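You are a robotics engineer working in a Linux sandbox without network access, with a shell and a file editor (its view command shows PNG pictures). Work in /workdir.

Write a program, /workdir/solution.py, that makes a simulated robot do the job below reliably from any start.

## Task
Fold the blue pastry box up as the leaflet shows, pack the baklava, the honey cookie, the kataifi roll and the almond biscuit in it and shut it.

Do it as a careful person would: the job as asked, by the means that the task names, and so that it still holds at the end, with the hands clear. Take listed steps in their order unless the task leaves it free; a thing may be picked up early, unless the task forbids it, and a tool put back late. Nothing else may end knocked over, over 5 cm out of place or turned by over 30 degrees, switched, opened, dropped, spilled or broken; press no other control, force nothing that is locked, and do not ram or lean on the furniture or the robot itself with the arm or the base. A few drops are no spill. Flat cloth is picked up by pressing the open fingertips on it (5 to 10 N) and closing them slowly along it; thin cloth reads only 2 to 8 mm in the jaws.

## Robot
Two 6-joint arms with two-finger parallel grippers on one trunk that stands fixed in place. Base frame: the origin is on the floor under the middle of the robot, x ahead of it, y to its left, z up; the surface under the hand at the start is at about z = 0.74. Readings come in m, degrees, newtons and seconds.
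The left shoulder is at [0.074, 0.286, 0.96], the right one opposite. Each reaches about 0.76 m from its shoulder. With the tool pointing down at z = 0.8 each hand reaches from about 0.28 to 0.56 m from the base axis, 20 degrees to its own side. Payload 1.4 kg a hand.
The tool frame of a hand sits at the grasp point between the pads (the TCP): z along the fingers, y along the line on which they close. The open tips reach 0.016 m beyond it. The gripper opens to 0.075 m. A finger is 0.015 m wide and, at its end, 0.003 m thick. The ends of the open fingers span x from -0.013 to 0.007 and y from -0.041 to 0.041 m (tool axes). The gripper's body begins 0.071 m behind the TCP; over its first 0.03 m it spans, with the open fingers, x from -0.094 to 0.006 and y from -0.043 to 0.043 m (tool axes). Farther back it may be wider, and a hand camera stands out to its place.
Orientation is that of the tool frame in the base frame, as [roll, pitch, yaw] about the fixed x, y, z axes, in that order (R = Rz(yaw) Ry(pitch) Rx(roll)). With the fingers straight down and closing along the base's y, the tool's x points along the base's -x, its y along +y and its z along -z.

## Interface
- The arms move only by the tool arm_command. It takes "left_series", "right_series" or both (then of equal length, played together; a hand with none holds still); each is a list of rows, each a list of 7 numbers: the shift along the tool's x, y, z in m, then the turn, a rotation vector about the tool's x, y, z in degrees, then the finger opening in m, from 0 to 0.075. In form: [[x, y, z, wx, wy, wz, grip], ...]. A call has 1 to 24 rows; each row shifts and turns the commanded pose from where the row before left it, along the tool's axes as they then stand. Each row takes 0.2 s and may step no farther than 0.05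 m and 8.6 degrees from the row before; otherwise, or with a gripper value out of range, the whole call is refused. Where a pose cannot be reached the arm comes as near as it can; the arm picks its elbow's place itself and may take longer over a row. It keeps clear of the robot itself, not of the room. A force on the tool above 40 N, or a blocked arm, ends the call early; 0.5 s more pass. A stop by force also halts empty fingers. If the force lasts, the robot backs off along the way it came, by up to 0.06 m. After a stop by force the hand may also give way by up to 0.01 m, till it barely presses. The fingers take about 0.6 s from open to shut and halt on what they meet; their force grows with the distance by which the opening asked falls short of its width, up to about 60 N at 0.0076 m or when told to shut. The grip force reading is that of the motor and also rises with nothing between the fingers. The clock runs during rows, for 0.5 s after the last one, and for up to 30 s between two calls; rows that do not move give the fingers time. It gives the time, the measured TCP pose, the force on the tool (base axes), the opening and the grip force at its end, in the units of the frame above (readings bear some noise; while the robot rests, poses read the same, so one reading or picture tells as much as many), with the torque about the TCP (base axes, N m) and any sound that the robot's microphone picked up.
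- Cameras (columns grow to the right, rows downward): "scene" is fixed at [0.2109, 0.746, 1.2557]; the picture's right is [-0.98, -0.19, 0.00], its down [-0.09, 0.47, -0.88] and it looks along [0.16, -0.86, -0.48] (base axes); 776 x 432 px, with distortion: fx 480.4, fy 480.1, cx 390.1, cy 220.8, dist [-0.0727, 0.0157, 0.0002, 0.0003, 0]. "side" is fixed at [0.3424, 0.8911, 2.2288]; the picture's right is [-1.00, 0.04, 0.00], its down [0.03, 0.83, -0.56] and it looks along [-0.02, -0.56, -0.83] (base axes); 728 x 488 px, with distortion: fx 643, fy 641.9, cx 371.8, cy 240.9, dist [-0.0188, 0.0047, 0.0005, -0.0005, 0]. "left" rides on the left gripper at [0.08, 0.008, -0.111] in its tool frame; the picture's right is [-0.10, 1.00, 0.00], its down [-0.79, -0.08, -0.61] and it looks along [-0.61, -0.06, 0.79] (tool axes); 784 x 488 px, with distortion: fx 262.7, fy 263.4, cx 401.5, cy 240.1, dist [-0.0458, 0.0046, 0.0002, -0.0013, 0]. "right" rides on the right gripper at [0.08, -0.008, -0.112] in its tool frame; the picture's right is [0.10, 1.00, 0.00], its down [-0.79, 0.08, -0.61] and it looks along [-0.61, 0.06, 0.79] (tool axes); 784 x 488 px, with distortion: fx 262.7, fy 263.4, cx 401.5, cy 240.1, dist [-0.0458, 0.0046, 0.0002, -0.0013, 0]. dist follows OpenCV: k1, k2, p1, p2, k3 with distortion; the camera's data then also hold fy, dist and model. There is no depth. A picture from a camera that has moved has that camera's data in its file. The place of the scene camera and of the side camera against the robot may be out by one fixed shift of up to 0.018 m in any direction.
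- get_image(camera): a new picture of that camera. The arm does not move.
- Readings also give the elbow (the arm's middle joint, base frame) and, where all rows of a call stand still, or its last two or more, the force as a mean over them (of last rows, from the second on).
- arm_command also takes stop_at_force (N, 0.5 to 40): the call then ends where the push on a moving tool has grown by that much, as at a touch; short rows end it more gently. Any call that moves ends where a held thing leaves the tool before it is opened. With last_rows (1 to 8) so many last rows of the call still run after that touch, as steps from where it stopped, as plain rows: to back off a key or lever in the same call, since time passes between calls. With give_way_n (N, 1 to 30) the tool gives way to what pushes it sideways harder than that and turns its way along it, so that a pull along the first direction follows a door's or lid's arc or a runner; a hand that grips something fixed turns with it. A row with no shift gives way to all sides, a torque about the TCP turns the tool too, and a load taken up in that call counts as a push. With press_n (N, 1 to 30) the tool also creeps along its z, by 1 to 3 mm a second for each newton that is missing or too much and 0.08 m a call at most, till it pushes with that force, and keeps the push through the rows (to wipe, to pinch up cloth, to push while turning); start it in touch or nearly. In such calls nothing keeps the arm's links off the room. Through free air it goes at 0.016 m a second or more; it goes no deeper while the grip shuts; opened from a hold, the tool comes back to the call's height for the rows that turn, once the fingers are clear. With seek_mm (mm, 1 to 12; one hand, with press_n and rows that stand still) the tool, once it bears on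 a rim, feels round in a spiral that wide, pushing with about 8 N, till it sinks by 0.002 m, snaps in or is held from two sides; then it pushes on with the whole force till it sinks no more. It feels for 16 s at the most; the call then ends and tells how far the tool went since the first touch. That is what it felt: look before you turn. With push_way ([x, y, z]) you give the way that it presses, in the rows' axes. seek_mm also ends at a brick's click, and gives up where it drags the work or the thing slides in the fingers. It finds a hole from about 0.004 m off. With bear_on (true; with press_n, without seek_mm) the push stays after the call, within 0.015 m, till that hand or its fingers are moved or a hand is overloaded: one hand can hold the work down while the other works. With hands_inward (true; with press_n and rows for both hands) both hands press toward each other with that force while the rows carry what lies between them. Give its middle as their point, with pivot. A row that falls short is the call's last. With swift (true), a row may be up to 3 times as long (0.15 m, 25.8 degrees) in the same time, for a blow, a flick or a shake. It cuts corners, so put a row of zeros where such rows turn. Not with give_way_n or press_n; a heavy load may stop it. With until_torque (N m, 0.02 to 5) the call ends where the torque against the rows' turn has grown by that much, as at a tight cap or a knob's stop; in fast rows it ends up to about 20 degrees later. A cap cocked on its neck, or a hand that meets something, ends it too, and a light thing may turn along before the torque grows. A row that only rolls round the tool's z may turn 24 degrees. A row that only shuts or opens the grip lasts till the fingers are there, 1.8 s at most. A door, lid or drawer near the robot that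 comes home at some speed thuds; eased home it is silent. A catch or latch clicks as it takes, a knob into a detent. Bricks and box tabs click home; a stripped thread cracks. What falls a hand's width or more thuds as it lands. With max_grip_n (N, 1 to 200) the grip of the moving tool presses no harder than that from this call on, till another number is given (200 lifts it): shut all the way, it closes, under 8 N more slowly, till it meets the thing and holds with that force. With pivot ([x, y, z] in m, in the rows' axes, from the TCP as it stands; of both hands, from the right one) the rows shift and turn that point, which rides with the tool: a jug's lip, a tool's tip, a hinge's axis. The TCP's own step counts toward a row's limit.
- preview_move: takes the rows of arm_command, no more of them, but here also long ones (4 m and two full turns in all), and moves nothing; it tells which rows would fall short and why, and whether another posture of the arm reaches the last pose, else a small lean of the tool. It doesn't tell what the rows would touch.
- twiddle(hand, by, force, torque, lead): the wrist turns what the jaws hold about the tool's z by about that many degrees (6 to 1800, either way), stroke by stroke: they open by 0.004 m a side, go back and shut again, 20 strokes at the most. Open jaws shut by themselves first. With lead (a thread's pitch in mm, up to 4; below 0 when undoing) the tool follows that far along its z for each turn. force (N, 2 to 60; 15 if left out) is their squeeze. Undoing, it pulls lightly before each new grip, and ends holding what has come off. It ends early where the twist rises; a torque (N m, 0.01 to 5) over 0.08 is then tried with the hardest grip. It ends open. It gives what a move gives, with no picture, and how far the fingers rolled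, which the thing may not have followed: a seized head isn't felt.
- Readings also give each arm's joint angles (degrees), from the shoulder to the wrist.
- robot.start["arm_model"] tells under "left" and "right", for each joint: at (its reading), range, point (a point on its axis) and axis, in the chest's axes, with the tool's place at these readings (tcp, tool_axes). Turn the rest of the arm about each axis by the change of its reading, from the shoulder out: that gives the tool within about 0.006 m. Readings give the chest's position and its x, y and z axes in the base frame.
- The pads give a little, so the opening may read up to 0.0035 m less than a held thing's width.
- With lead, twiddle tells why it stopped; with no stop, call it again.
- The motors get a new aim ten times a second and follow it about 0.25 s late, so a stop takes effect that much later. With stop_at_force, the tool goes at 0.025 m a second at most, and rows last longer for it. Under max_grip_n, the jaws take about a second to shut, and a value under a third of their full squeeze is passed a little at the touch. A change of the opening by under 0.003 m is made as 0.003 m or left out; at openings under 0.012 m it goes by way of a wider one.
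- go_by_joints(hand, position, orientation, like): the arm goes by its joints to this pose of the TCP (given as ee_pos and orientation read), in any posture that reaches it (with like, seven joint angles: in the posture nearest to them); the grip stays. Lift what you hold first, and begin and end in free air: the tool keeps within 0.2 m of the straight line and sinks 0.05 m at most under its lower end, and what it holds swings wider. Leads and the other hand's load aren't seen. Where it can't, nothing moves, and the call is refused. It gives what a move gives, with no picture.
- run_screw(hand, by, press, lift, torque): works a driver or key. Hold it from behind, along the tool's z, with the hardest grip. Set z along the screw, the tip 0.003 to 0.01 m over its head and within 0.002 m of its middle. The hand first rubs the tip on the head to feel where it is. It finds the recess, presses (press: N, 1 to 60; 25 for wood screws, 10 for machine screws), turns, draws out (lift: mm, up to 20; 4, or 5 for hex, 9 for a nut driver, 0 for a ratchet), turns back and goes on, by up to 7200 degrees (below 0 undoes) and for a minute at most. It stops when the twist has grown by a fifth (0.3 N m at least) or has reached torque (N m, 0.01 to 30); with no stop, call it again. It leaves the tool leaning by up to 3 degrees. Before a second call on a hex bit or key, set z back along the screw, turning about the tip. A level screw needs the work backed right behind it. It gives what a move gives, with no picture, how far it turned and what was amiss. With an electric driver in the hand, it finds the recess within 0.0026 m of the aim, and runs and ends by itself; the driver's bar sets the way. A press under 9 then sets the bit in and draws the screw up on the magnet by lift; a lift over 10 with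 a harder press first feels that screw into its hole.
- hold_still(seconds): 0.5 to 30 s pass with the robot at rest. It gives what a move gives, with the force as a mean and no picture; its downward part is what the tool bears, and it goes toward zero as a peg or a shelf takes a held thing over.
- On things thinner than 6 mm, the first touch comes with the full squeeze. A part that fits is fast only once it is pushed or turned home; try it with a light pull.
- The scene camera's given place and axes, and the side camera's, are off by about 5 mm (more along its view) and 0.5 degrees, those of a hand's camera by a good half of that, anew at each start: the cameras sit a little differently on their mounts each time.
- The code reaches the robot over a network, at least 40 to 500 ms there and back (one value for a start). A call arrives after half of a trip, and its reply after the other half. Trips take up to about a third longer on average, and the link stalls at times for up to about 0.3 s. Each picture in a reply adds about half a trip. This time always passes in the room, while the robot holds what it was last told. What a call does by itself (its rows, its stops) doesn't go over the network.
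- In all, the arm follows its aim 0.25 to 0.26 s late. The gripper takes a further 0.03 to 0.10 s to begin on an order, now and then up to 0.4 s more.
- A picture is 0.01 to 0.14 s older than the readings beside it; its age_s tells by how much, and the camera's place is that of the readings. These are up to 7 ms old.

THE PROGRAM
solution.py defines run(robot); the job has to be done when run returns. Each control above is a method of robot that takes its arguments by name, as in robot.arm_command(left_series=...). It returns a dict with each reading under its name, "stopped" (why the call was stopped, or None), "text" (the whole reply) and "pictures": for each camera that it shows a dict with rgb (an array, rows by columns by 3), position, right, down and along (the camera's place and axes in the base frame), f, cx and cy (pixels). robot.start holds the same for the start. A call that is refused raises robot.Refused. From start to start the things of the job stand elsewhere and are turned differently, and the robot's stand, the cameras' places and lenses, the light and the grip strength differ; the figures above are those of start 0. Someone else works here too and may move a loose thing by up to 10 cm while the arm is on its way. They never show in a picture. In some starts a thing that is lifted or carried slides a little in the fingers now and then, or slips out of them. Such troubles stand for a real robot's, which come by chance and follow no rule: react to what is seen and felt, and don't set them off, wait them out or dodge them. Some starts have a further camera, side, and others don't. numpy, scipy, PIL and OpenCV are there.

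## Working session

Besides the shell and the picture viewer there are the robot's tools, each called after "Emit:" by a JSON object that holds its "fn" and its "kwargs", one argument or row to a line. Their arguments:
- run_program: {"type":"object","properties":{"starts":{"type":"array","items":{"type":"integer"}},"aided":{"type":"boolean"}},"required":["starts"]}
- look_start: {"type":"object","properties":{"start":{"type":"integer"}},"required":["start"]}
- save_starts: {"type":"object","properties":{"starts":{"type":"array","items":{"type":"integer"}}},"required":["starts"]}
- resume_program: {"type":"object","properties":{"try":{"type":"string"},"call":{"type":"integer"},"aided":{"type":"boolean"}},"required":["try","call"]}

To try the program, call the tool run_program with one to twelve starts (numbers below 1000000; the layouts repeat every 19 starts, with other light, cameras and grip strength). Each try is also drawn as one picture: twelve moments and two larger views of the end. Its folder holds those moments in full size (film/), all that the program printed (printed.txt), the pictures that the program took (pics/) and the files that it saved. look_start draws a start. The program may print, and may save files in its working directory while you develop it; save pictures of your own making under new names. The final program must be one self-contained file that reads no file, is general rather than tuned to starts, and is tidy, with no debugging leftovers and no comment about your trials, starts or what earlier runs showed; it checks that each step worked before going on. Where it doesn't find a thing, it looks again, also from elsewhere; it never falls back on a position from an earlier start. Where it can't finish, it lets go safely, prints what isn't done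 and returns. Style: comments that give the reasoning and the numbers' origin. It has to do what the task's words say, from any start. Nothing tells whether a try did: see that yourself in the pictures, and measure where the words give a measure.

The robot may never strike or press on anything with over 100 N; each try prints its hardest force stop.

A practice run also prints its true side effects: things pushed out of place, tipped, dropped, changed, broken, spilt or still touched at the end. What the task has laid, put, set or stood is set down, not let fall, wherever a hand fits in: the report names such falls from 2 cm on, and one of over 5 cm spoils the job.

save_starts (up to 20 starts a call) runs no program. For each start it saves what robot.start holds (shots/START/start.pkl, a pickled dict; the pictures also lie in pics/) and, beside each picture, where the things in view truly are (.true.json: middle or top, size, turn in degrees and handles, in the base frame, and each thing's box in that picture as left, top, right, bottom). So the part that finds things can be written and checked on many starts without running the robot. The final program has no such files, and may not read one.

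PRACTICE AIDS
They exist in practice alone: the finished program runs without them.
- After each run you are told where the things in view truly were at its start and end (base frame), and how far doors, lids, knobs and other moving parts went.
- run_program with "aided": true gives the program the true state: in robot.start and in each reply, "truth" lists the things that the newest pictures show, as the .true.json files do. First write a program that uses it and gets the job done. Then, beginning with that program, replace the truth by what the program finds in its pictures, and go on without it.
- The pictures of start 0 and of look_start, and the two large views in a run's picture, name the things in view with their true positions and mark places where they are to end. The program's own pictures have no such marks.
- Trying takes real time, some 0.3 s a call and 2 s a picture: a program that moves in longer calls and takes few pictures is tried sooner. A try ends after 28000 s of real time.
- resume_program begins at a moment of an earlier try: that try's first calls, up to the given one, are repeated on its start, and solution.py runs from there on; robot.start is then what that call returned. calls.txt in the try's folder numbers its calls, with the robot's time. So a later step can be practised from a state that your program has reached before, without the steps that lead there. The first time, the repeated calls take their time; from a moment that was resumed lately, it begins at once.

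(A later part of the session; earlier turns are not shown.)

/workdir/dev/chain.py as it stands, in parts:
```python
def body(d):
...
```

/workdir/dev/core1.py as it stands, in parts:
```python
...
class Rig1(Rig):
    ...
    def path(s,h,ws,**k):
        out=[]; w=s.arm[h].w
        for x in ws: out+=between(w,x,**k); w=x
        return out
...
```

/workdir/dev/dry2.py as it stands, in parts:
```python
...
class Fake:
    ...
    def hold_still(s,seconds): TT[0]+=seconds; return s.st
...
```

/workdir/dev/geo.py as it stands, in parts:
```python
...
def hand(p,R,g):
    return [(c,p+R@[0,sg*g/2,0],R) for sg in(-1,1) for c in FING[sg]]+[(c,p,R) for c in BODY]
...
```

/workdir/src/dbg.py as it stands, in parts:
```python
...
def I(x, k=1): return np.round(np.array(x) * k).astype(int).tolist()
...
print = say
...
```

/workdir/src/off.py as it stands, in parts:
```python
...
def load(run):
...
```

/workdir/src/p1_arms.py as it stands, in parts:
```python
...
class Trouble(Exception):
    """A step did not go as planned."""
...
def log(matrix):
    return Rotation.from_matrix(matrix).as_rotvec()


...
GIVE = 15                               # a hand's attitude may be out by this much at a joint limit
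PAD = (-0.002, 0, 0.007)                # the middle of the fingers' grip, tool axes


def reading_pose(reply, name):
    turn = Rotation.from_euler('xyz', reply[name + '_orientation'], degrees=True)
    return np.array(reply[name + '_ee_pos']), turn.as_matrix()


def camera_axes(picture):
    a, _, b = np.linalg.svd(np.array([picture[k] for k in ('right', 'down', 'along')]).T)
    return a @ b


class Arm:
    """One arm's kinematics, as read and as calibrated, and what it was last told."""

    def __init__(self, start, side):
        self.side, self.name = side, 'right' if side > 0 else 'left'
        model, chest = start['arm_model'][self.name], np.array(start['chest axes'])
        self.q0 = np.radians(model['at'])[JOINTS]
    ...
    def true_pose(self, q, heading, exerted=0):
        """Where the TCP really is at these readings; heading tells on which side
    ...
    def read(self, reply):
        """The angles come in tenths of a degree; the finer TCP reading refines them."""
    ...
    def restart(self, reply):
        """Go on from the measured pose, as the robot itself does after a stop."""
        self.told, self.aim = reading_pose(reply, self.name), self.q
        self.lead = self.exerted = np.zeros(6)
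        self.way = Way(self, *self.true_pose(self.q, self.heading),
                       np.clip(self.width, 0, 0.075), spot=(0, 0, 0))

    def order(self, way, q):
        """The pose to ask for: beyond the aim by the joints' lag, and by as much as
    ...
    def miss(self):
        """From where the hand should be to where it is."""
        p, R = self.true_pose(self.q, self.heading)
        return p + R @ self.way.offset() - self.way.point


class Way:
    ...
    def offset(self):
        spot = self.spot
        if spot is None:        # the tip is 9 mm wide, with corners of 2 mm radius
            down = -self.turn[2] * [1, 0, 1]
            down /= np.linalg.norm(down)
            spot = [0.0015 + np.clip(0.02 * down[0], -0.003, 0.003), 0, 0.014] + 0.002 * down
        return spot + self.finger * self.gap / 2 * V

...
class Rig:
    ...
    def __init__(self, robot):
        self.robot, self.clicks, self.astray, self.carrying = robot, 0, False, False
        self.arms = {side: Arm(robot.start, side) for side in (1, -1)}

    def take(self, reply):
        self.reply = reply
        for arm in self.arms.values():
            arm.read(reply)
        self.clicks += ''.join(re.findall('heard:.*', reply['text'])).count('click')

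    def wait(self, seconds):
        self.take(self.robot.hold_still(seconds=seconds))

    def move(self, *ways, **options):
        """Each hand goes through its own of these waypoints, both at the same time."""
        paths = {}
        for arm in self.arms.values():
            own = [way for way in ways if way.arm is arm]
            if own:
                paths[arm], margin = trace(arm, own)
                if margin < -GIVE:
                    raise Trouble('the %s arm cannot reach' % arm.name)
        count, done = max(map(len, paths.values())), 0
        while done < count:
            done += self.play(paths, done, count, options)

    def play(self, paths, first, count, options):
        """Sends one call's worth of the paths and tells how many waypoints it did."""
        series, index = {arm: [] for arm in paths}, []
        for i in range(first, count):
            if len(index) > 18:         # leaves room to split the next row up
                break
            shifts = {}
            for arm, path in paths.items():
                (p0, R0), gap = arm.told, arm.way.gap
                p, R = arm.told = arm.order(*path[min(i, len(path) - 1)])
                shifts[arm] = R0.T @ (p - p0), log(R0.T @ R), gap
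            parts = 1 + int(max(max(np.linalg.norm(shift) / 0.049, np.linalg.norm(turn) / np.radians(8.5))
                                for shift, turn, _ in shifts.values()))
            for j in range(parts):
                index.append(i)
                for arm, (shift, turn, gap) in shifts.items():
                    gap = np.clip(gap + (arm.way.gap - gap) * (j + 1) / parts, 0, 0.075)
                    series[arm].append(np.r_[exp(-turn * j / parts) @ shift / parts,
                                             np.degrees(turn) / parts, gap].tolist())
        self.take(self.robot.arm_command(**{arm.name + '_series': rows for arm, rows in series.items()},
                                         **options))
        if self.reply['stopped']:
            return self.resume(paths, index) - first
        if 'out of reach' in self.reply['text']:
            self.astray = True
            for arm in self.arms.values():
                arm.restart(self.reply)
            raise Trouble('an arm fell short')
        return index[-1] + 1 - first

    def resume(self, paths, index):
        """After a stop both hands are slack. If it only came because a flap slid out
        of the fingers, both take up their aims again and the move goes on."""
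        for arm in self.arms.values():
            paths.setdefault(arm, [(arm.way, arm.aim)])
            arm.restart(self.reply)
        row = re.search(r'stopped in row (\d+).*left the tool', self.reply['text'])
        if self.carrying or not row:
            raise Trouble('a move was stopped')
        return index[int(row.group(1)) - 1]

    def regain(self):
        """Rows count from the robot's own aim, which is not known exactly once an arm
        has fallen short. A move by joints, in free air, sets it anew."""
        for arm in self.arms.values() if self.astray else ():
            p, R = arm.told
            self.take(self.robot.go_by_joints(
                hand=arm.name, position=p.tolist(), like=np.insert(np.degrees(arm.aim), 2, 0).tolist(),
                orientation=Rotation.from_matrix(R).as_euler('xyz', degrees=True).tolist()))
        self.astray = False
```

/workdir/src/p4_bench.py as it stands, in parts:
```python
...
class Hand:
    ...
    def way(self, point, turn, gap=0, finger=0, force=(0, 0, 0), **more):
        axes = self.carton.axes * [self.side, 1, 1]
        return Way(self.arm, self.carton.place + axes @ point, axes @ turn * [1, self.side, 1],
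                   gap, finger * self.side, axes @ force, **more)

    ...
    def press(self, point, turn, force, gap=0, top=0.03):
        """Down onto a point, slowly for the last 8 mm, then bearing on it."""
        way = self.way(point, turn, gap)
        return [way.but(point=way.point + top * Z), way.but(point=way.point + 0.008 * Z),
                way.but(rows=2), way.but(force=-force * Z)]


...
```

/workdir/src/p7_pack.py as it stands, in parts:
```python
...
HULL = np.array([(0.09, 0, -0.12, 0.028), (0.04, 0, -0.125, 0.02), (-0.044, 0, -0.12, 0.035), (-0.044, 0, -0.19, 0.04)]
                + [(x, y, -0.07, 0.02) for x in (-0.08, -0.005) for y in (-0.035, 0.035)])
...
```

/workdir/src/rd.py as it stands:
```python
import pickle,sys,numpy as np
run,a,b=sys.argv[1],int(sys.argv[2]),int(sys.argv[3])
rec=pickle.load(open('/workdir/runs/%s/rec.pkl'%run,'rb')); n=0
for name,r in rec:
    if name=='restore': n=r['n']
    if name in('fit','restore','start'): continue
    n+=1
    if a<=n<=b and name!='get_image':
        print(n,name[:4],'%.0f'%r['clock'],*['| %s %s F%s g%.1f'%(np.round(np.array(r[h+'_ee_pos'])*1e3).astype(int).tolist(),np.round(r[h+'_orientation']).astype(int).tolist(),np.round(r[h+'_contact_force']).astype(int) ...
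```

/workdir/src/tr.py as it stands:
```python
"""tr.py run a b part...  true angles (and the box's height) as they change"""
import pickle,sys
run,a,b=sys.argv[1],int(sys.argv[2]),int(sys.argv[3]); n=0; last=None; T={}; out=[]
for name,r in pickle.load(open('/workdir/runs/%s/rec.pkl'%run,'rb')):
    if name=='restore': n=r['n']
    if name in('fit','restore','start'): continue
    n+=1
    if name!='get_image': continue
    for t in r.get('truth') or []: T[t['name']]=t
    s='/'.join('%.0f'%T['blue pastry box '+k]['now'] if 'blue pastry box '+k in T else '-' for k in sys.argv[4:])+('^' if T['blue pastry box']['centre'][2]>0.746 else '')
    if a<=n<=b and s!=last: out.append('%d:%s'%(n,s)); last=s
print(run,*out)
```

```bash
cd /workdir/src; cat > g1.py <<'E'
import sys; sys.path.insert(0,'/workdir/dev'); import geo
exec(open('/workdir/src/off.py').read())
D=pickle.load(open('/workdir/runs/088_start0/pv.pkl','rb'))
st=pickle.load(open('/workdir/shots/0/start.pkl','rb')); a=Arm(st,1)
S=[]
for att,R,x0,y,z,g,t in D:
    m=re.search(r'\(row (\d+): ([^;]*);(?: short by ([\d.]+) m and ([\d.]+))?',t)
    if m and 'body' in m.group(2) and int(m.group(1))>2:
        k=int(m.group(1)); S.append((att,R,np.array([x0-0.004*(k-2)+0.002,y,z]),g,float(m.group(3)),k))
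def sd(P): return np.hypot(np.maximum(P[...,0]-0.152,0),np.maximum(P[...,2]-0.85,0))
out=[]
for att,R,p,g,sh,k in S:
    G=geo.hand(p,R,g); d=sorted((sd(pp+c.P@RR.T).min(),c.name) for c,pp,RR in G)
    h=sd(p+HULL[:,:3]@R.T)-HULL[:,3]
    out.append((d[0][1][:6],d[0][0],h.min(),h.argmin(),att,p,g,sh))
for o in sorted(out,key=lambda o:(o[0],o[1])): print(o[0],I(o[1],1e3),'hull',I(o[2],1e3),o[3],I(o[4]),I(o[5],1e3),o[6],o[7])
pickle.dump(S,open('/workdir/src/guard.pkl','wb'))
E
python3 g1.py
```

```text
body 7 hull 4 2 [78, 33, -41] [267, -141, 782] 0.075 0.005
body 12 hull 14 0 [-28, 9, 30] [222, -200, 801] 0.04 0.005
body 15 hull 14 5 [100, 23, -33] [274, -158, 785] 0.0 0.007
body 17 hull 14 5 [139, 14, -33] [282, 23, 799] 0.04 0.006
body 21 hull 18 5 [110, 0, -18] [269, -226, 790] 0.04 0.005
body 21 hull 18 5 [130, 9, -5] [267, -243, 761] 0.04 0.005
body 22 hull 18 5 [111, 29, -27] [275, 40, 778] 0.04 0.006
body 22 hull 18 5 [96, 4, -13] [248, -127, 764] 0.04 0.005
body 23 hull 16 5 [95, 38, -36] [278, -32, 800] 0.0 0.008
body 24 hull 18 7 [76, 16, -4] [230, -180, 797] 0.0 0.007
body 26 hull 22 5 [116, 25, -8] [256, 29, 757] 0.0 0.003
body 27 hull 19 7 [90, 32, 6] [220, -60, 756] 0.04 0.006
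body 28 hull 20 5 [95, 8, -16] [252, -231, 794] 0.0 0.004
body 28 hull 23 5 [113, 31, -17] [262, -72, 785] 0.0 0.005
body 28 hull 22 5 [91, 24, -22] [252, -99, 804] 0.0 0.005
body 30 hull 24 5 [116, 12, 8] [234, -74, 788] 0.0 0.006
body 30 hull 26 7 [97, 41, -8] [236, 18, 793] 0.04 0.003
body 31 hull 27 7 [73, 1, 12] [212, -245, 796] 0.0 0.003
body 31 hull 28 7 [90, 26, 21] [204, -85, 799] 0.0 0.007
cam 0 hull -14 0 [60, 13, -13] [243, -241, 759] 0.075 0.007
cam 0 hull -10 0 [28, 26, -21] [300, -66, 772] 0.075 0.006
cam 0 hull -6 0 [34, 40, -29] [305, -57, 757] 0.04 0.004
cam 0 hull -6 0 [-9, 20, 18] [302, -179, 755] 0.04 0.004
cam 0 hull -6 0 [0, 42, -18] [321, -217, 788] 0.075 0.004
cam 0 hull -10 0 [42, 43, -7] [282, -118, 788] 0.075 0.006
cam 0 hull -6 0 [-15, 33, 29] [316, 50, 753] 0.0 0.005
cam 0 hull -10 0 [40, 43, -1] [283, -170, 766] 0.0 0.004
cam 0 hull -2 0 [-10, 18, 28] [286, -237, 800] 0.075 0.003
cam 0 hull -5 0 [19, 12, 24] [252, 23, 782] 0.04 0.004
cam 0 hull -6 0 [-10, 30, 11] [312, -198, 775] 0.0 0.005
cam 0 hull -2 0 [-19, 44, -1] [318, -248, 797] 0.04 0.004
cam 0 hull -2 0 [66, 27, 32] [201, -228, 781] 0.0 0.004
cam 0 hull -10 0 [34, 39, -9] [294, 33, 796] 0.0 0.005
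cam 0 hull -8 0 [46, 23, 18] [244, -221, 786] 0.0 0.004
cam 0 hull -7 0 [28, 19, -3] [281, -215, 776] 0.0 0.006
cam 0 hull -6 0 [16, 35, -1] [311, -221, 775] 0.075 0.004
cam 0 hull -10 0 [48, 19, -13] [267, -68, 759] 0.0 0.004
cam 0 hull -7 0 [68, 31, -37] [256, -153, 794] 0.04 0.006
cam 0 hull -3 0 [25, 11, 20] [240, -69, 780] 0.075 0.004
cam 0 hull -6 0 [10, 3, -47] [283, -70, 763] 0.04 0.005
cam 0 hull -14 0 [66, 44, 21] [220, -9, 804] 0.075 0.007
cam 0 hull -2 0 [66, 24, 8] [222, -14, 758] 0.0 0.006
cam 0 hull -11 0 [56, 21, -24] [256, -179, 792] 0.075 0.005
cam 0 hull -11 0 [50, 21, -27] [271, -202, 793] 0.075 0.004
cam 0 hull -10 0 [33, 7, 25] [234, 27, 755] 0.075 0.006
cam 0 hull -6 0 [0, 29, 17] [311, -62, 763] 0.04 0.004
cam 0 hull -9 0 [13, 16, 0] [283, -86, 773] 0.0 0.006
cam 0 hull -10 0 [-3, 44, 27] [318, 48, 787] 0.0 0.007
cam 0 hull -10 0 [-8, 9, -12] [265, -91, 763] 0.0 0.007
cam 0 hull -9 0 [43, 18, -23] [266, -178, 790] 0.04 0.006
cam 0 hull -6 0 [-6, 36, -46] [314, -134, 779] 0.04 0.004
cam 0 hull -10 0 [33, 28, 7] [280, -45, 757] 0.04 0.006
cam 0 hull -2 0 [67, 33, 18] [219, -68, 760] 0.04 0.004
cam 0 hull -10 0 [22, 42, -9] [308, 28, 779] 0.0 0.006
cam 0 hull 2 0 [-34, 32, 8] [303, -46, 792] 0.0 0.003
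cam 1 hull -2 0 [-24, 38, -16] [306, -149, 810] 0.075 0.006
cam 1 hull -4 0 [59, 20, 29] [200, -237, 794] 0.0 0.006
cam 2 hull -4 0 [32, 25, 34] [266, -117, 801] 0.04 0.004
cam 2 hull -6 0 [13, 32, 30] [304, -211, 802] 0.04 0.006
cam 2 hull 2 0 [-33, 20, 15] [299, -60, 771] 0.0 0.004
cam 6 hull 10 0 [66, 18, 34] [196, 36, 761] 0.0 0.004
cam 10 hull 10 0 [71, 33, -3] [238, 40, 799] 0.075 0.003
cam 16 hull 20 0 [68, 6, 12] [212, -163, 763] 0.04 0.005
cam 20 hull 18 7 [77, 30, -2] [233, -130, 788] 0.0 0.004
finger 0 hull 26 7 [98, 31, 28] [196, 5, 762] 0.075 0.005
finger 7 hull 6 6 [-9, 13, 13] [192, -74, 804] 0.075 0.007
finger 9 hull 23 5 [103, 11, 25] [204, -232, 771] 0.075 0.006
finger 9 hull 18 5 [103, 36, -21] [264, -3, 765] 0.075 0.006
finger 9 hull 14 5 [139, 16, -34] [281, -129, 796] 0.075 0.006
finger 9 hull 23 5 [137, 43, -36] [260, 52, 804] 0.075 0.004
finger 9 hull 18 5 [102, 22, -13] [254, 22, 757] 0.075 0.006
finger 10 hull 20 5 [109, 22, -29] [274, -1, 806] 0.075 0.007
finger 10 hull 22 5 [107, 25, -24] [267, -122, 799] 0.075 0.007
finger 10 hull 16 0 [82, 43, 29] [204, -18, 802] 0.075 0.005
finger 11 hull 18 5 [103, 25, -30] [276, -77, 753] 0.075 0.004
finger 11 hull 20 7 [74, 19, 3] [227, -35, 786] 0.075 0.003
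finger 11 hull 21 7 [85, 29, 9] [220, -129, 760] 0.075 0.004
finger 12 hull 26 7 [82, 29, 3] [225, -131, 810] 0.075 0.005
finger 12 hull 25 5 [110, 8, 1] [246, 47, 794] 0.075 0.005
finger 13 hull 25 5 [124, 25, 0] [239, -190, 783] 0.075 0.004
finger 22 hull 22 5 [128, 3, 22] [244, -229, 772] 0.04 0.004
finger 22 hull 22 7 [52, 7, 8] [212, -151, 793] 0.04 0.005
finger 22 hull 25 5 [133, 17, -2] [240, -66, 801] 0.04 0.003
finger 23 hull 25 5 [139, 43, -10] [229, -15, 781] 0.04 0.004
finger 24 hull 47 7 [91, 22, 35] [204, -9, 800] 0.04 0.006
finger 24 hull 34 5 [128, 31, 20] [204, 28, 786] 0.04 0.004
finger 25 hull 30 7 [105, 22, 20] [204, -63, 790] 0.04 0.006
finger 25 hull 36 5 [137, 38, -13] [224, 54, 808] 0.04 0.004
finger 26 hull 25 7 [97, 22, 11] [208, -152, 804] 0.04 0.007
finger 27 hull 31 7 [103, 19, 13] [208, -30, 806] 0.04 0.006
finger 27 hull 20 5 [101, 39, -22] [260, -93, 786] 0.04 0.007
finger 28 hull 26 5 [109, 18, -9] [254, 5, 791] 0.04 0.003
finger 40 hull 54 7 [106, 22, 34] [204, -193, 808] 0.0 0.005
finger 40 hull 41 7 [87, 9, 33] [204, -42, 783] 0.0 0.005
```

```bash
cd /workdir/src; cat > g2.py <<'E'
exec(open('/workdir/src/off.py').read())
from scipy.optimize import least_squares
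S=pickle.load(open('/workdir/src/guard.pkl','rb'))
R=np.array([s[1] for s in S]); P=np.array([s[2]+[-0.002+s[4]*0.8,0,0] for s in S]); G=np.array([s[3] for s in S])
def balls(w):
    B=[(w[2],w[3],w[4],w[5],0)]
    B+=[(w[6],sg*w[7],w[8],w[9],sg*w[10]) for sg in(-1,1)]
    B+=[(w[11],sg*w[12],w[13],w[14],sg*w[15]) for sg in(-1,1)]
    B+=[(w[16],0,w[17],w[18],0)]
    return np.array(B)
def dist(w):
    B=balls(w); C=np.repeat(B[None,:,:3],len(S),0); C[:,:,1]+=B[None,:,4]*G[:,None]
    X=P[:,None]+np.einsum('nij,nkj->nki',R,C)
    return np.hypot(np.maximum(X[...,0]-w[0],0),np.maximum(X[...,2]-w[1],0))-B[:,3]
best=None; rng=np.random.default_rng(0)
w0=np.array([0.152,0.85, 0.09,0,-0.12,0.022, -0.04,0.02,-0.07,0.05,0.1, 0,0,-0.01,0.045,0.0, -0.044,-0.12,0.04])
for it in range(30):
    r=least_squares(lambda w:np.r_[dist(w).min(1),0.01*(w-w0)*np.array([30,1]+[1]*8+[0.03]+[1]*4+[0.03]+[1]*3)],w0+rng.normal(0,0.012,len(w0))*(it>0),loss='soft_l1',f_scale=0.002)
    if best is None or r.cost<best.cost: best=r
w=best.x; print(w[:2]); print(balls(w)); d=dist(w); print(np.sort(np.round(d.min(1)*1e3))); print(np.bincount(d.argmin(1)))
for i in np.argsort(-abs(d.min(1)))[:8]: print(I(S[i][0]),I(P[i],1e3),G[i],I(d[i],1e3))
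E
python3 g2.py
```

```text
[0.1514 0.8444]
[[ 0.1785  0.0062 -0.074  -0.      0.    ]
 [-0.0669  0.0105 -0.0651  0.0682 -0.2447]
 [-0.0669 -0.0105 -0.0651  0.0682  0.2447]
 [-0.0534 -0.1359  0.0733 -0.     -0.0119]
 [-0.0534  0.1359  0.0733 -0.      0.0119]
 [-0.0107  0.     -0.1506  0.0514  0.    ]]
[-10.  -3.  -2.  -1.  -1.   0.   0.   0.   0.   0.   0.   0.   0.   0.   0.   0.   0.   0.   0.   0.   0.   0.   0.   0.   0.   0.   0.   0.   0.   0.   0.   0.   0.   0.   0.   0.   0.   0.   0.
   0.   0.   0.   0.   0.   0.   0.   0.   0.   0.   0.   0.   0.   0.   0.   0.   0.   0.   0.   0.   0.   0.   0.   0.   0.   0.   0.   0.   0.   0.   0.   0.   0.   0.   0.   0.   0.   0.   0.
   0.   0.   0.   0.   0.   0.   0.   0.   0.   0.   0.   0.   2.   2.   3.   7.]
[45  7  5  0 36  1]
[78, 33, -41] [269, -141, 782] 0.075 [94, 2, -10, 258, 56, -10]
[109, 22, -29] [277, -1, 806] 0.075 [182, 22, 7, 237, 10, 64]
[139, 16, -34] [284, -129, 796] 0.075 [267, 7, -3, 172, 25, 75]
[139, 14, -33] [285, 23, 799] 0.04 [265, 3, 4, 176, 26, 77]
[100, 23, -33] [278, -158, 785] 0.0 [156, -2, 17, 250, 25, 34]
[95, 38, -36] [282, -32, 800] 0.0 [174, 2, 22, 246, 28, 34]
[103, 25, -30] [277, -77, 753] 0.075 [169, 15, 2, 245, 13, 26]
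[133, 17, -2] [240, -66, 801] 0.04 [215, -1, 0, 141, 0, 98]
```

```bash
cd /workdir/src; sed -i 's/    return np.hypot(np.maximum(X\[...,0\]-w\[0\],0),np.maximum(X\[...,2\]-w\[1\],0))-B\[:,3\]/    a,b=X[...,0]-w[0],X[...,2]-w[1]; return np.hypot(np.maximum(a,0),np.maximum(b,0))+np.minimum(np.maximum(a,b),0)-B[:,3]/' g2.py; python3 g2.py
```

```text
[0.152  0.8488]
[[ 0.0905 -0.0068 -0.1203  0.0238  0.    ]
 [-0.0808 -0.0454 -0.0599  0.0324 -0.0009]
 [-0.0808  0.0454 -0.0599  0.0324  0.0009]
 [-0.0197  0.0184 -0.0515  0.0608 -0.0131]
 [-0.0197 -0.0184 -0.0515  0.0608  0.0131]
 [-0.0417  0.     -0.1187  0.0402  0.    ]]
[-14.  -7.  -5.  -4.  -4.  -3.  -3.  -3.  -2.  -2.  -2.  -2.  -2.  -2.  -2.  -1.  -1.  -1.  -1.  -1.  -1.  -1.  -1.  -1.  -1.  -1.  -1.  -1.  -1.  -1.  -1.  -1.  -1.  -1.  -0.  -0.   0.   0.   0.
   0.   0.   0.  -0.  -0.   0.   0.   0.   0.   0.   0.   0.   0.  -0.  -0.   0.   0.   0.   1.   1.   1.   1.   1.   1.   1.   1.   1.   1.   1.   1.   1.   1.   1.   1.   1.   1.   1.   1.   1.
   1.   1.   2.   2.   2.   2.   2.   2.   3.   3.   3.   3.   5.   7.  10.  11.]
[36  0 28 28  2]
[-9, 13, 13] [196, -74, 804] 0.075 [25, 68, 87, -7, -14, 54]
[91, 22, 35] [207, -9, 800] 0.04 [83, 108, 49, 11, 40, 98]
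[106, 22, 34] [206, -193, 808] 0.0 [115, 89, 42, 10, 38, 98]
[87, 9, 33] [206, -42, 783] 0.0 [88, 102, 29, 7, 38, 88]
[97, 22, 11] [212, -152, 804] 0.04 [78, 85, 21, -7, 27, 74]
[103, 19, 13] [211, -30, 806] 0.04 [94, 79, 20, -5, 27, 77]
[137, 38, -13] [225, 54, 808] 0.04 [154, 62, 13, 5, 29, 73]
[105, 22, 20] [207, -63, 790] 0.04 [97, 78, 13, -4, 28, 73]
```

```bash
cd /workdir/src; for r in 087_start1 087_start2 087_start3 087_start18 084_start6; do python3 tr.py $r 0 220 "back wall" | cut -c1-330; done; grep -h STOP ../runs/087_*/log.txt | cut -c1-140; for r in 087_start1 087_start2 087_start3 087_start18; do grep KEEP ../runs/$r/log.txt | tr '\n' ' '; echo; done
```

```text
087_start1 2:-0 63:0 72:22 78:34 84:39 158:37 206:37^ 216:37
087_start2 2:-0 73:0 82:22 88:34 94:40 111:35 114:36 158:36^ 167:36 175:32 194:34
087_start3 2:- 62:0 71:22 77:33 83:40 108:36 147:36^ 155:32 175:33 193:33^ 210:33
087_start18 2:- 53:0 62:22 68:34 74:39 90:36 128:36^ 136:32 155:32^ 172:32
084_start6 2:-0 82:0 91:22 97:34 103:39 129:36 181:30 198:30^ 205:32
  STOP 406 stopped in row 2 (right hand): the force on the tool passed its limit at 40 N (the readings are from after the
  STOP 199 stopped in row 9 (right hand): the force on the tool passed its limit at 40 N (the readings are from after the
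  STOP 210 stopped in row 2 (right hand): the force on the tool passed its limit at 40 N (the readings are from after the
KEEP 0 50 t=50 KEEP 1 94 t=117 KEEP 2 174 t=246 KEEP 3 210 t=313 KEEP 4 277 t=430 KEEP 5 388 t=594 
KEEP 0 70 t=97 KEEP 1 104 t=154 KEEP 2 127 t=194 KEEP 3 190 t=319 
KEEP 0 59 t=69 KEEP 1 93 t=126 KEEP 2 124 t=180 KEEP 3 171 t=274 KEEP 4 197 t=327 
KEEP 0 50 t=48 KEEP 1 84 t=103 KEEP 2 106 t=141 KEEP 3 132 t=192 KEEP 4 159 t=247 
```

```bash
cd /workdir/src; python3 tr.py 087_start3 197 900 "back wall" | cut -c1-500;  python3 tr.py 087_start1 277 400 "back wall" | cut -c1-330; python3 rd.py 087_start3 215 250 | cut -c1-140 | head -30; sed -n '/KEEP 4/,$p' ../runs/087_start3/log.txt | cut -c1-170 | head -24
```

```text
087_start3 197:33^ 210:33 257:35 277:90 315:44 332:92 370:46 387:89 400:90
087_start1 277:36^ 282:36 289:33 309:91 356:44 373:90
215 arm_ 366 | [370, -154, 826] [150, 27, 177] F[2, 0, -2] g40.9 | [394, 87, 757] [-176, 40, -180] F[-2, 0, 16] g0.0
216 arm_ 368 | [370, -71, 826] [152, 28, 178] F[0, 1, 2] g40.9 | [394, 87, 757] [-176, 40, -180] F[-2, 0, 16] g0.0
217 hold 370 | [369, -71, 825] [152, 28, 178] F[1, 0, 1] g40.9 | [394, 87, 757] [-176, 40, -180] F[-2, 1, 16] g0.0
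218 arm_ 371 | [368, -158, 821] [152, 25, 177] F[1, 1, 1] g40.9 | [394, 87, 757] [-176, 40, -180] F[-3, 1, 18] g0.0
219 arm_ 372 | [374, -204, 842] [142, 24, 157] F[-1, 1, 1] g9.9 | [394, 87, 757] [-176, 40, -180] F[-2, 0, 16] g0.0
222 arm_ 374 | [372, -189, 806] [139, 23, 156] F[1, -1, 2] g9.9 | [394, 87, 757] [-176, 40, -180] F[-3, 0, 17] g0.0
223 arm_ 376 | [372, -109, 785] [145, 24, 158] F[-1, -1, 1] g51.8 | [394, 87, 757] [-176, 40, -180] F[-2, 0, 16] g0.0
224 arm_ 379 | [380, -99, 765] [-178, 32, 178] F[0, 2, 1] g21.5 | [394, 87, 757] [-176, 40, -180] F[-2, 1, 16] g0.0
225 arm_ 381 | [380, -106, 763] [-178, 32, 178] F[1, 2, 1] g1.3 | [394, 87, 757] [-176, 40, -180] F[-2, 1, 17] g0.0
226 arm_ 383 | [380, -108, 761] [-178, 31, 178] F[-4, -2, 22] g2.0 | [394, 87, 757] [-176, 40, -180] F[-1, 0, 15] g0.0
227 arm_ 384 | [381, -107, 756] [-178, 32, 178] F[0, 0, 1] g20.5 | [394, 87, 757] [-176, 40, -180] F[-3, 1, 18] g0.0
228 arm_ 386 | [380, -107, 755] [-178, 32, 178] F[0, 0, 4] g20.1 | [398, 94, 761] [-178, 41, 180] F[-3, 2, 7] g19.5
229 arm_ 387 | [380, -110, 881] [-178, 31, 178] F[-1, -1, -2] g20.5 | [399, 91, 892] [-176, 41, -180] F[-2, 0, -2] g19.8
230 arm_ 390 | [398, -218, 934] [178, 7, -122] F[-4, -1, -2] g74.9 | [404, 202, 936] [-179, 12, 121] F[-2, 1, -2] g74.9
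233 arm_ 392 | [352, -200, 935] [-178, 3, 179] F[0, 0, 0] g74.9 | [357, 184, 937] [-178, 6, -179] F[3, -1, 1] g74.9
236 arm_ 400 | [367, -190, 764] [177, 24, -93] F[0, 0, 2] g0.0 | [499, 125, 770] [179, 28, 90] F[1, -1, 2] g0.0
237 arm_ 405 | [383, -180, 756] [177, 24, -92] F[-1, 0, 6] g0.0 | [392, 167, 761] [179, 27, 90] F[2, 0, 6] g0.0
238 arm_ 406 | [384, -180, 756] [177, 25, -92] F[-2, -1, 0] g0.0 | [392, 166, 762] [179, 27, 90] F[-1, 1, 1] g0.0
239 arm_ 407 | [385, -182, 855] [177, 24, -93] F[-2, 0, -2] g0.0 | [391, 169, 860] [180, 27, 91] F[0, 0, -2] g0.0
240 arm_ 409 | [396, -221, 931] [179, 7, -122] F[-4, 0, -2] g74.9 | [401, 203, 935] [-179, 12, 121] F[-4, 1, -2] g74.6
243 arm_ 412 | [348, -200, 936] [-178, 3, 179] F[1, -1, -1] g74.9 | [354, 181, 937] [-178, 6, -179] F[2, 0, 1] g74.6
246 arm_ 418 | [381, -179, 763] [177, 23, -92] F[-1, 0, 1] g0.0 | [439, 158, 769] [179, 28, 90] F[0, 0, 2] g0.0
247 arm_ 421 | [382, -181, 756] [176, 24, -93] F[0, 0, 4] g0.0 | [393, 164, 762] [178, 27, 90] F[0, 0, 0] g0.0
248 arm_ 423 | [386, -182, 856] [177, 24, -93] F[-1, 1, -2] g0.0 | [392, 165, 859] [179, 27, 90] F[0, 0, -2] g0.0
249 arm_ 424 | [396, -220, 934] [178, 7, -121] F[-2, -1, 0] g74.9 | [400, 200, 936] [-179, 13, 121] F[-4, 1, -2] g74.9
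KEEP 4 197 t=327
# lock the right end
 NOFIT2 201 m9/752 at [393, 2] -1.9 err [-67, 28] 15.2  fr120/91 rfe96/103
 NOFIT2 211 m32/461 at [393, 2] -1.9 err [-50, 20] 20.0  fr120/90 ba88 rfe96/84 rbe100/92
 NOFIT2 221 m26/427 at [393, 2] -1.9 err [-57, 8] 21.3  fr120/89 ro48/0 rt10/-0 ri10/-0 rfe96/84 rbe100/92
 look4 235 m685/14 at [437, -23] -22.0 err [-2, -1] 0.2  ba35 ro-9/0 rt4/0 ri17/0 rbe93/92
 slid 5 to [390, 0] 0.0 goal [390, 0, 0]
 look4 245 m661/12 at [414, -1] -8.3 err [0, 0] -0.1  ri12/0
 slid 2 to [390, 0] 0.0 goal [390, 0, 0]
 look4 254 m665/12 at [404, 2] -5.3 err [0, 1] 0.1  ri9/0
 look2 258 m261/25 at [404, 2] -5.1 err [0, 0] 0.3  fr120/78
 look2 268 m170/6 at [404, 1] -5.2 err [-1, 0] -0.0  ba88 ri7/0 lbe98/90
 look2 278 m249/8 at [404, 2] -5.2 err [-1, 0] 0.1  rt6/-0 ri-3/0 lbe97/90
 look2 281 m179/6 at [404, 2] -5.3 err [-1, 1] 0.0  rt6/-0 lbe97/90
 look2 291 m247/7 at [405, 2] -5.3 err [-1, 0] -0.1  fr125/78 lbe96/90
 look2 294 m189/5 at [405, 2] -5.4 err [-1, 1] -0.1  
 look2 304 m256/7 at [405, 2] -5.3 err [-1, 0] -0.1  fr127/78
 look4 312 m689/11 at [405, -1] -5.4 err [-1, 1] -0.1  ba44 rt7/-0 ri-11/-0
 look2 316 m259/27 at [406, -2] -5.2 err [0, 0] 0.2  fr128/78
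 look2 323 m183/6 at [405, -1] -5.5 err [-1, 1] -0.0  ba90 rt9/-0 ri-9/-0
 look2 333 m248/6 at [405, -2] -5.7 err [0, 0] 0.3  rt6/0 ri-3/0
 look2 336 m183/5 at [406, -1] -5.9 err [0, 0] -0.1  
 look2 346 m242/6 at [405, -1] -5.8 err [-1, 0] 0.2  rt6/-0
 look2 349 m182/5 at [406, -1] -5.9 err [-1, 1] 0.1  rt6/-0
```

```bash
cd /workdir/src; cat > g3.py <<'E'
exec(open('/workdir/src/off.py').read())
from scipy.optimize import least_squares
S=pickle.load(open('/workdir/src/guard.pkl','rb'))
R=np.array([s[1] for s in S]); P=np.array([s[2]+[-0.002+s[4]*0.8,0,0] for s in S]); G=np.array([s[3] for s in S])
def balls(w):
    return np.array([(w[0],0,w[1],w[2]),(0,0,0,w[3])]+[(x,sg*w[6],w[7],w[8]) for x in w[4:6] for sg in(-1,1)]+[(-0.044,0,-0.12,w[9])])
def dist(B):
    X=P[:,None]+np.einsum('nij,kj->nki',R,B[:,:3])
    a,b=X[...,0]-0.152,X[...,2]-0.85; return np.hypot(np.maximum(a,0),np.maximum(b,0))+np.minimum(np.maximum(a,b),0)-B[:,3]
best=None; rng=np.random.default_rng(0)
w0=np.array([0.09,-0.12,0.024,0.054,-0.08,-0.005,0.045,-0.06,0.032,0.04])
for it in range(30):
    r=least_squares(lambda w:np.r_[dist(balls(w)).min(1),0.03*(w-w0)],w0+rng.normal(0,0.008,len(w0))*(it>0),loss='soft_l1',f_scale=0.002)
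    if best is None or r.cost<best.cost: best=r
w=best.x; print(balls(w)); d=dist(balls(w)); print(np.sort(np.round(d.min(1)*1e3)).astype(int).tolist()); print(np.bincount(d.argmin(1)))
for i in np.argsort(-abs(d.min(1)))[:10]: print(I(S[i][0]),I(P[i],1e3),G[i],I(d[i],1e3))
E
python3 g3.py
```

```text
[[ 0.095   0.     -0.1209  0.0184]
 [ 0.      0.      0.      0.053 ]
 [-0.0794 -0.0415 -0.0607  0.0359]
 [-0.0794  0.0415 -0.0607  0.0359]
 [-0.0053 -0.0415 -0.0607  0.0359]
 [-0.0053  0.0415 -0.0607  0.0359]
 [-0.044   0.     -0.12    0.04  ]]
[-9, -8, -7, -3, -3, -3, -3, -3, -3, -2, -2, -2, -2, -2, -2, -2, -2, -2, -2, -2, -1, -1, -1, -1, -1, -1, -1, -1, -1, -1, -1, -1, -1, -1, -1, -1, -1, -1, -1, -1, 0, 0, 0, 0, 0, 0, 0, 0, 0, 0, 0, 0, 0, 0, 0, 0, 0, 1, 1, 1, 1, 1, 1, 1, 1, 1, 1, 1, 1, 1, 1, 1, 1, 1, 1, 1, 2, 2, 2, 2, 2, 2, 2, 3, 3, 4, 5, 6, 6, 6, 7, 8, 9, 9]
[36 13  0 29  1 15]
[137, 38, -13] [225, 54, 808] 0.04 [158, 20, 56, 9, 83, 26, 74]
[-9, 13, 13] [196, -74, 804] 0.075 [31, -9, 64, 81, -9, 10, 56]
[-33, 20, 15] [300, -60, 771] 0.0 [9, 95, 125, 168, 70, 113, 98]
[-34, 32, 8] [303, -46, 792] 0.0 [8, 98, 116, 163, 65, 111, 95]
[66, 18, 34] [197, 36, 761] 0.0 [18, -8, 106, 44, 65, 3, 74]
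[98, 31, 28] [198, 5, 762] 0.075 [72, -7, 85, 14, 75, 3, 70]
[-10, 18, 28] [286, -237, 800] 0.075 [7, 81, 142, 158, 74, 88, 103]
[25, 11, 20] [241, -69, 780] 0.075 [6, 36, 141, 109, 73, 40, 95]
[-24, 38, -16] [309, -149, 810] 0.075 [6, 104, 151, 175, 82, 112, 116]
[103, 19, 13] [211, -30, 806] 0.04 [93, 6, 72, 17, 79, 6, 78]
```

```bash
cd /workdir/src; cat > g4.py <<'E'
import pickle,glob,numpy as np
for f in sorted(glob.glob('/workdir/runs/08[3-7]_*/rec.pkl')):
    n=0; prev=None
    for name,r in pickle.load(open(f,'rb')):
        if name=='restore': n=r['n']
        if name in('fit','restore','start'): continue
        n+=1
        if r.get('stopped'):
            print(f[14:26],n,r['stopped'][:330])
            for x in (prev,r): print('    ',*['| %s F%s g%.1f'%(np.round(np.array(x[h+'_ee_pos'])*1e3).astype(int).tolist(),np.round(x[h+'_contact_force']).astype(int).tolist(),x[h+'_gripper_width']*1e3) for h in('right','left')])
        if 'left_ee_pos' in r: prev=r
E
python3 g4.py; grep -n "" ../runs/087_start1/calls.txt | sed -n '406,408p' | cut -c1-600
```

```text
084_start18/ 95 stopped in row 4 (left hand): the force on the tool passed its limit at 40 N (the readings are from after the stop); the commanded pose is now the measured one
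     | [377, -75, 797] F[-5, -2, 3] g52.7 | [407, 61, 749] F[-2, 2, 24] g0.0
     | [385, -71, 788] F[2, 1, 0] g32.3 | [409, 58, 752] F[1, 0, 2] g0.0
087_start1/r 406 stopped in row 2 (right hand): the force on the tool passed its limit at 40 N (the readings are from after the stop); the commanded pose is now the measured one
     | [374, -92, 761] F[-2, 0, 21] g64.4 | [377, 70, 771] F[0, -1, 2] g20.7
     | [381, -89, 767] F[0, -1, 8] g64.4 | [377, 74, 772] F[-2, 2, -1] g6.2
087_start18/ 199 stopped in row 9 (right hand): the force on the tool passed its limit at 40 N (the readings are from after the stop); the commanded pose is now the measured one
     | [445, -194, 769] F[0, 0, 2] g0.0 | [538, 139, 764] F[2, -2, 0] g0.0
     | [426, -203, 760] F[-2, 1, 0] g0.0 | [538, 134, 760] F[1, 0, 0] g0.0
087_start2/r 210 stopped in row 2 (right hand): the force on the tool passed its limit at 40 N (the readings are from after the stop); the commanded pose is now the measured one
     | [395, -38, 759] F[0, 0, 16] g0.0 | [316, 57, 846] F[2, -1, -1] g0.0
     | [399, -35, 764] F[-1, 0, 1] g9.9 | [316, 57, 847] F[0, 0, 0] g13.0
406:406 619.3 s arm_command
407:407 620.7 s arm_command
408:408 621.8 s arm_command
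```

```bash
cd /workdir/src; mkdir -p ../bak; cp p[0-9]_*.py ../bak/; python3 - <<'E'
import re
def sub(f,a,b):
    s=open(f).read(); assert s.count(a)==1,(f,a[:60],s.count(a)); open(f,'w').write(s.replace(a,b))
f='p1_arms.py'
sub(f,'''PAD = (-0.002, 0, 0.007)                # the middle of the fingers' grip, tool axes

''','''PAD = (-0.002, 0, 0.007)                # the middle of the fingers' grip, tool axes

# The robot keeps these balls off its own trunk, as preview_move shows: their
# middles in tool axes, and radii. They cover the camera, fingers, motor and body.
GUARD = np.array([(0.095, 0, -0.121, 0.021), (0, 0, 0, 0.058), (-0.044, 0, -0.12, 0.04)]
                 + [(x, y, -0.061, 0.038) for x in (-0.08, -0.005) for y in (-0.042, 0.042)])


def guard_balls(p, R):
    return p + GUARD[:, :3] @ R.T


def trunk_room(balls):
    """How far the guard's balls are from the trunk's slab (front x 0.152, top z 0.855)."""
    ahead, above = balls[..., 0] - 0.152, balls[..., 2] - 0.855
    outside = np.hypot(np.maximum(ahead, 0), np.maximum(above, 0))
    return (outside + np.minimum(np.maximum(ahead, above), 0) - GUARD[:, 3]).min(-1)

''')
sub(f,'''        p, R = self.true_pose(self.q, self.heading)
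        return p + R @ self.way.offset()''','''        p, R = self.true_pose(self.q, self.heading, self.exerted)
        return p + R @ self.way.offset()''')
sub(f,'''        self.arms = {side: Arm(robot.start, side) for side in (1, -1)}
''','''        self.arms = {side: Arm(robot.start, side) for side in (1, -1)}
        self.script = None              # in a rehearsal, it gathers the rows and nothing moves
''')
sub(f,'''        self.take(self.robot.hold_still(seconds=seconds))
''','''        if self.script is None:
            self.take(self.robot.hold_still(seconds=seconds))
''')
sub(f,'''                if margin < -GIVE:
                    raise Trouble('the %s arm cannot reach' % arm.name)
        count, done = max(map(len, paths.values())), 0
        while done < count:
''','''                if self.script is not None:
                    self.script += [(way.point, guard_balls(*arm.order(way, q))) for way, q in paths[arm]]
                elif margin < -GIVE:
                    raise Trouble('the %s arm cannot reach' % arm.name)
        count, done, self.stops = max(map(len, paths.values())), 0, 0
        while done < count and self.script is None:
''')
sub(f,'''                p, R = arm.told = arm.order(*path[min(i, len(path) - 1)])
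                shifts[arm] = R0.T @ (p - p0), log(R0.T @ R), gap
''','''                p, R = arm.order(*path[min(i, len(path) - 1)])
                while trunk_room(guard_balls(p, R)) < 0:    # giving way here keeps the robot's aim known
                    p = p + 0.001 * U
                arm.told, shifts[arm] = (p, R), (R0.T @ (p - p0), log(R0.T @ R), gap)
''')
s=open(f).read(); a=s.index('    def resume('); b=s.index('    def regain(')
s=s[:a]+'''    def resume(self, paths, index):
        """After a stop both hands are slack. They take up their aims again if a flap only
        slid out of the fingers, or the force peaked in a hand that was meant to press."""
        stop = re.search(r'row (\\d+) \\((\\w+) hand\\)(.*)', self.reply['stopped'])
        harmless = bool(stop) and 'left the tool' in stop.group(3)
        for arm in self.arms.values():
            paths.setdefault(arm, [(arm.way, arm.aim)])
            harmless |= bool(stop) and stop.group(2) == arm.name and arm.pressing
            arm.restart(self.reply)
        self.stops += 1
        if self.carrying or not harmless or self.stops > 4:
            raise Trouble('a move was stopped')
        return index[int(stop.group(1)) - 1]

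'''+s[b:]
open(f,'w').write(s)
E
grep -h "left the tool" ../runs/08*/printed.txt ../runs/0[67]*/log.txt 2>/dev/null | head -3 | cut -c1-250; python3 - <<'E'
import pickle,glob
k=0
for f in sorted(glob.glob('/workdir/runs/0[6-8]*/rec.pkl'))[::-1]:
    try: R=pickle.load(open(f,'rb'))
    except Exception: continue
    for x in R:
        if isinstance(x,tuple) and isinstance(x[1],dict) and 'left the tool' in x[1].get('text',''): print(f,repr(x[1]['stopped'])[:200],'||',x[1]['text'][:200]); k+=1
    if k>1: break
E
```

```text
STOP stopped in row 3 (right hand): the held thing left the tool; the commanded pose is now the measured one []
```

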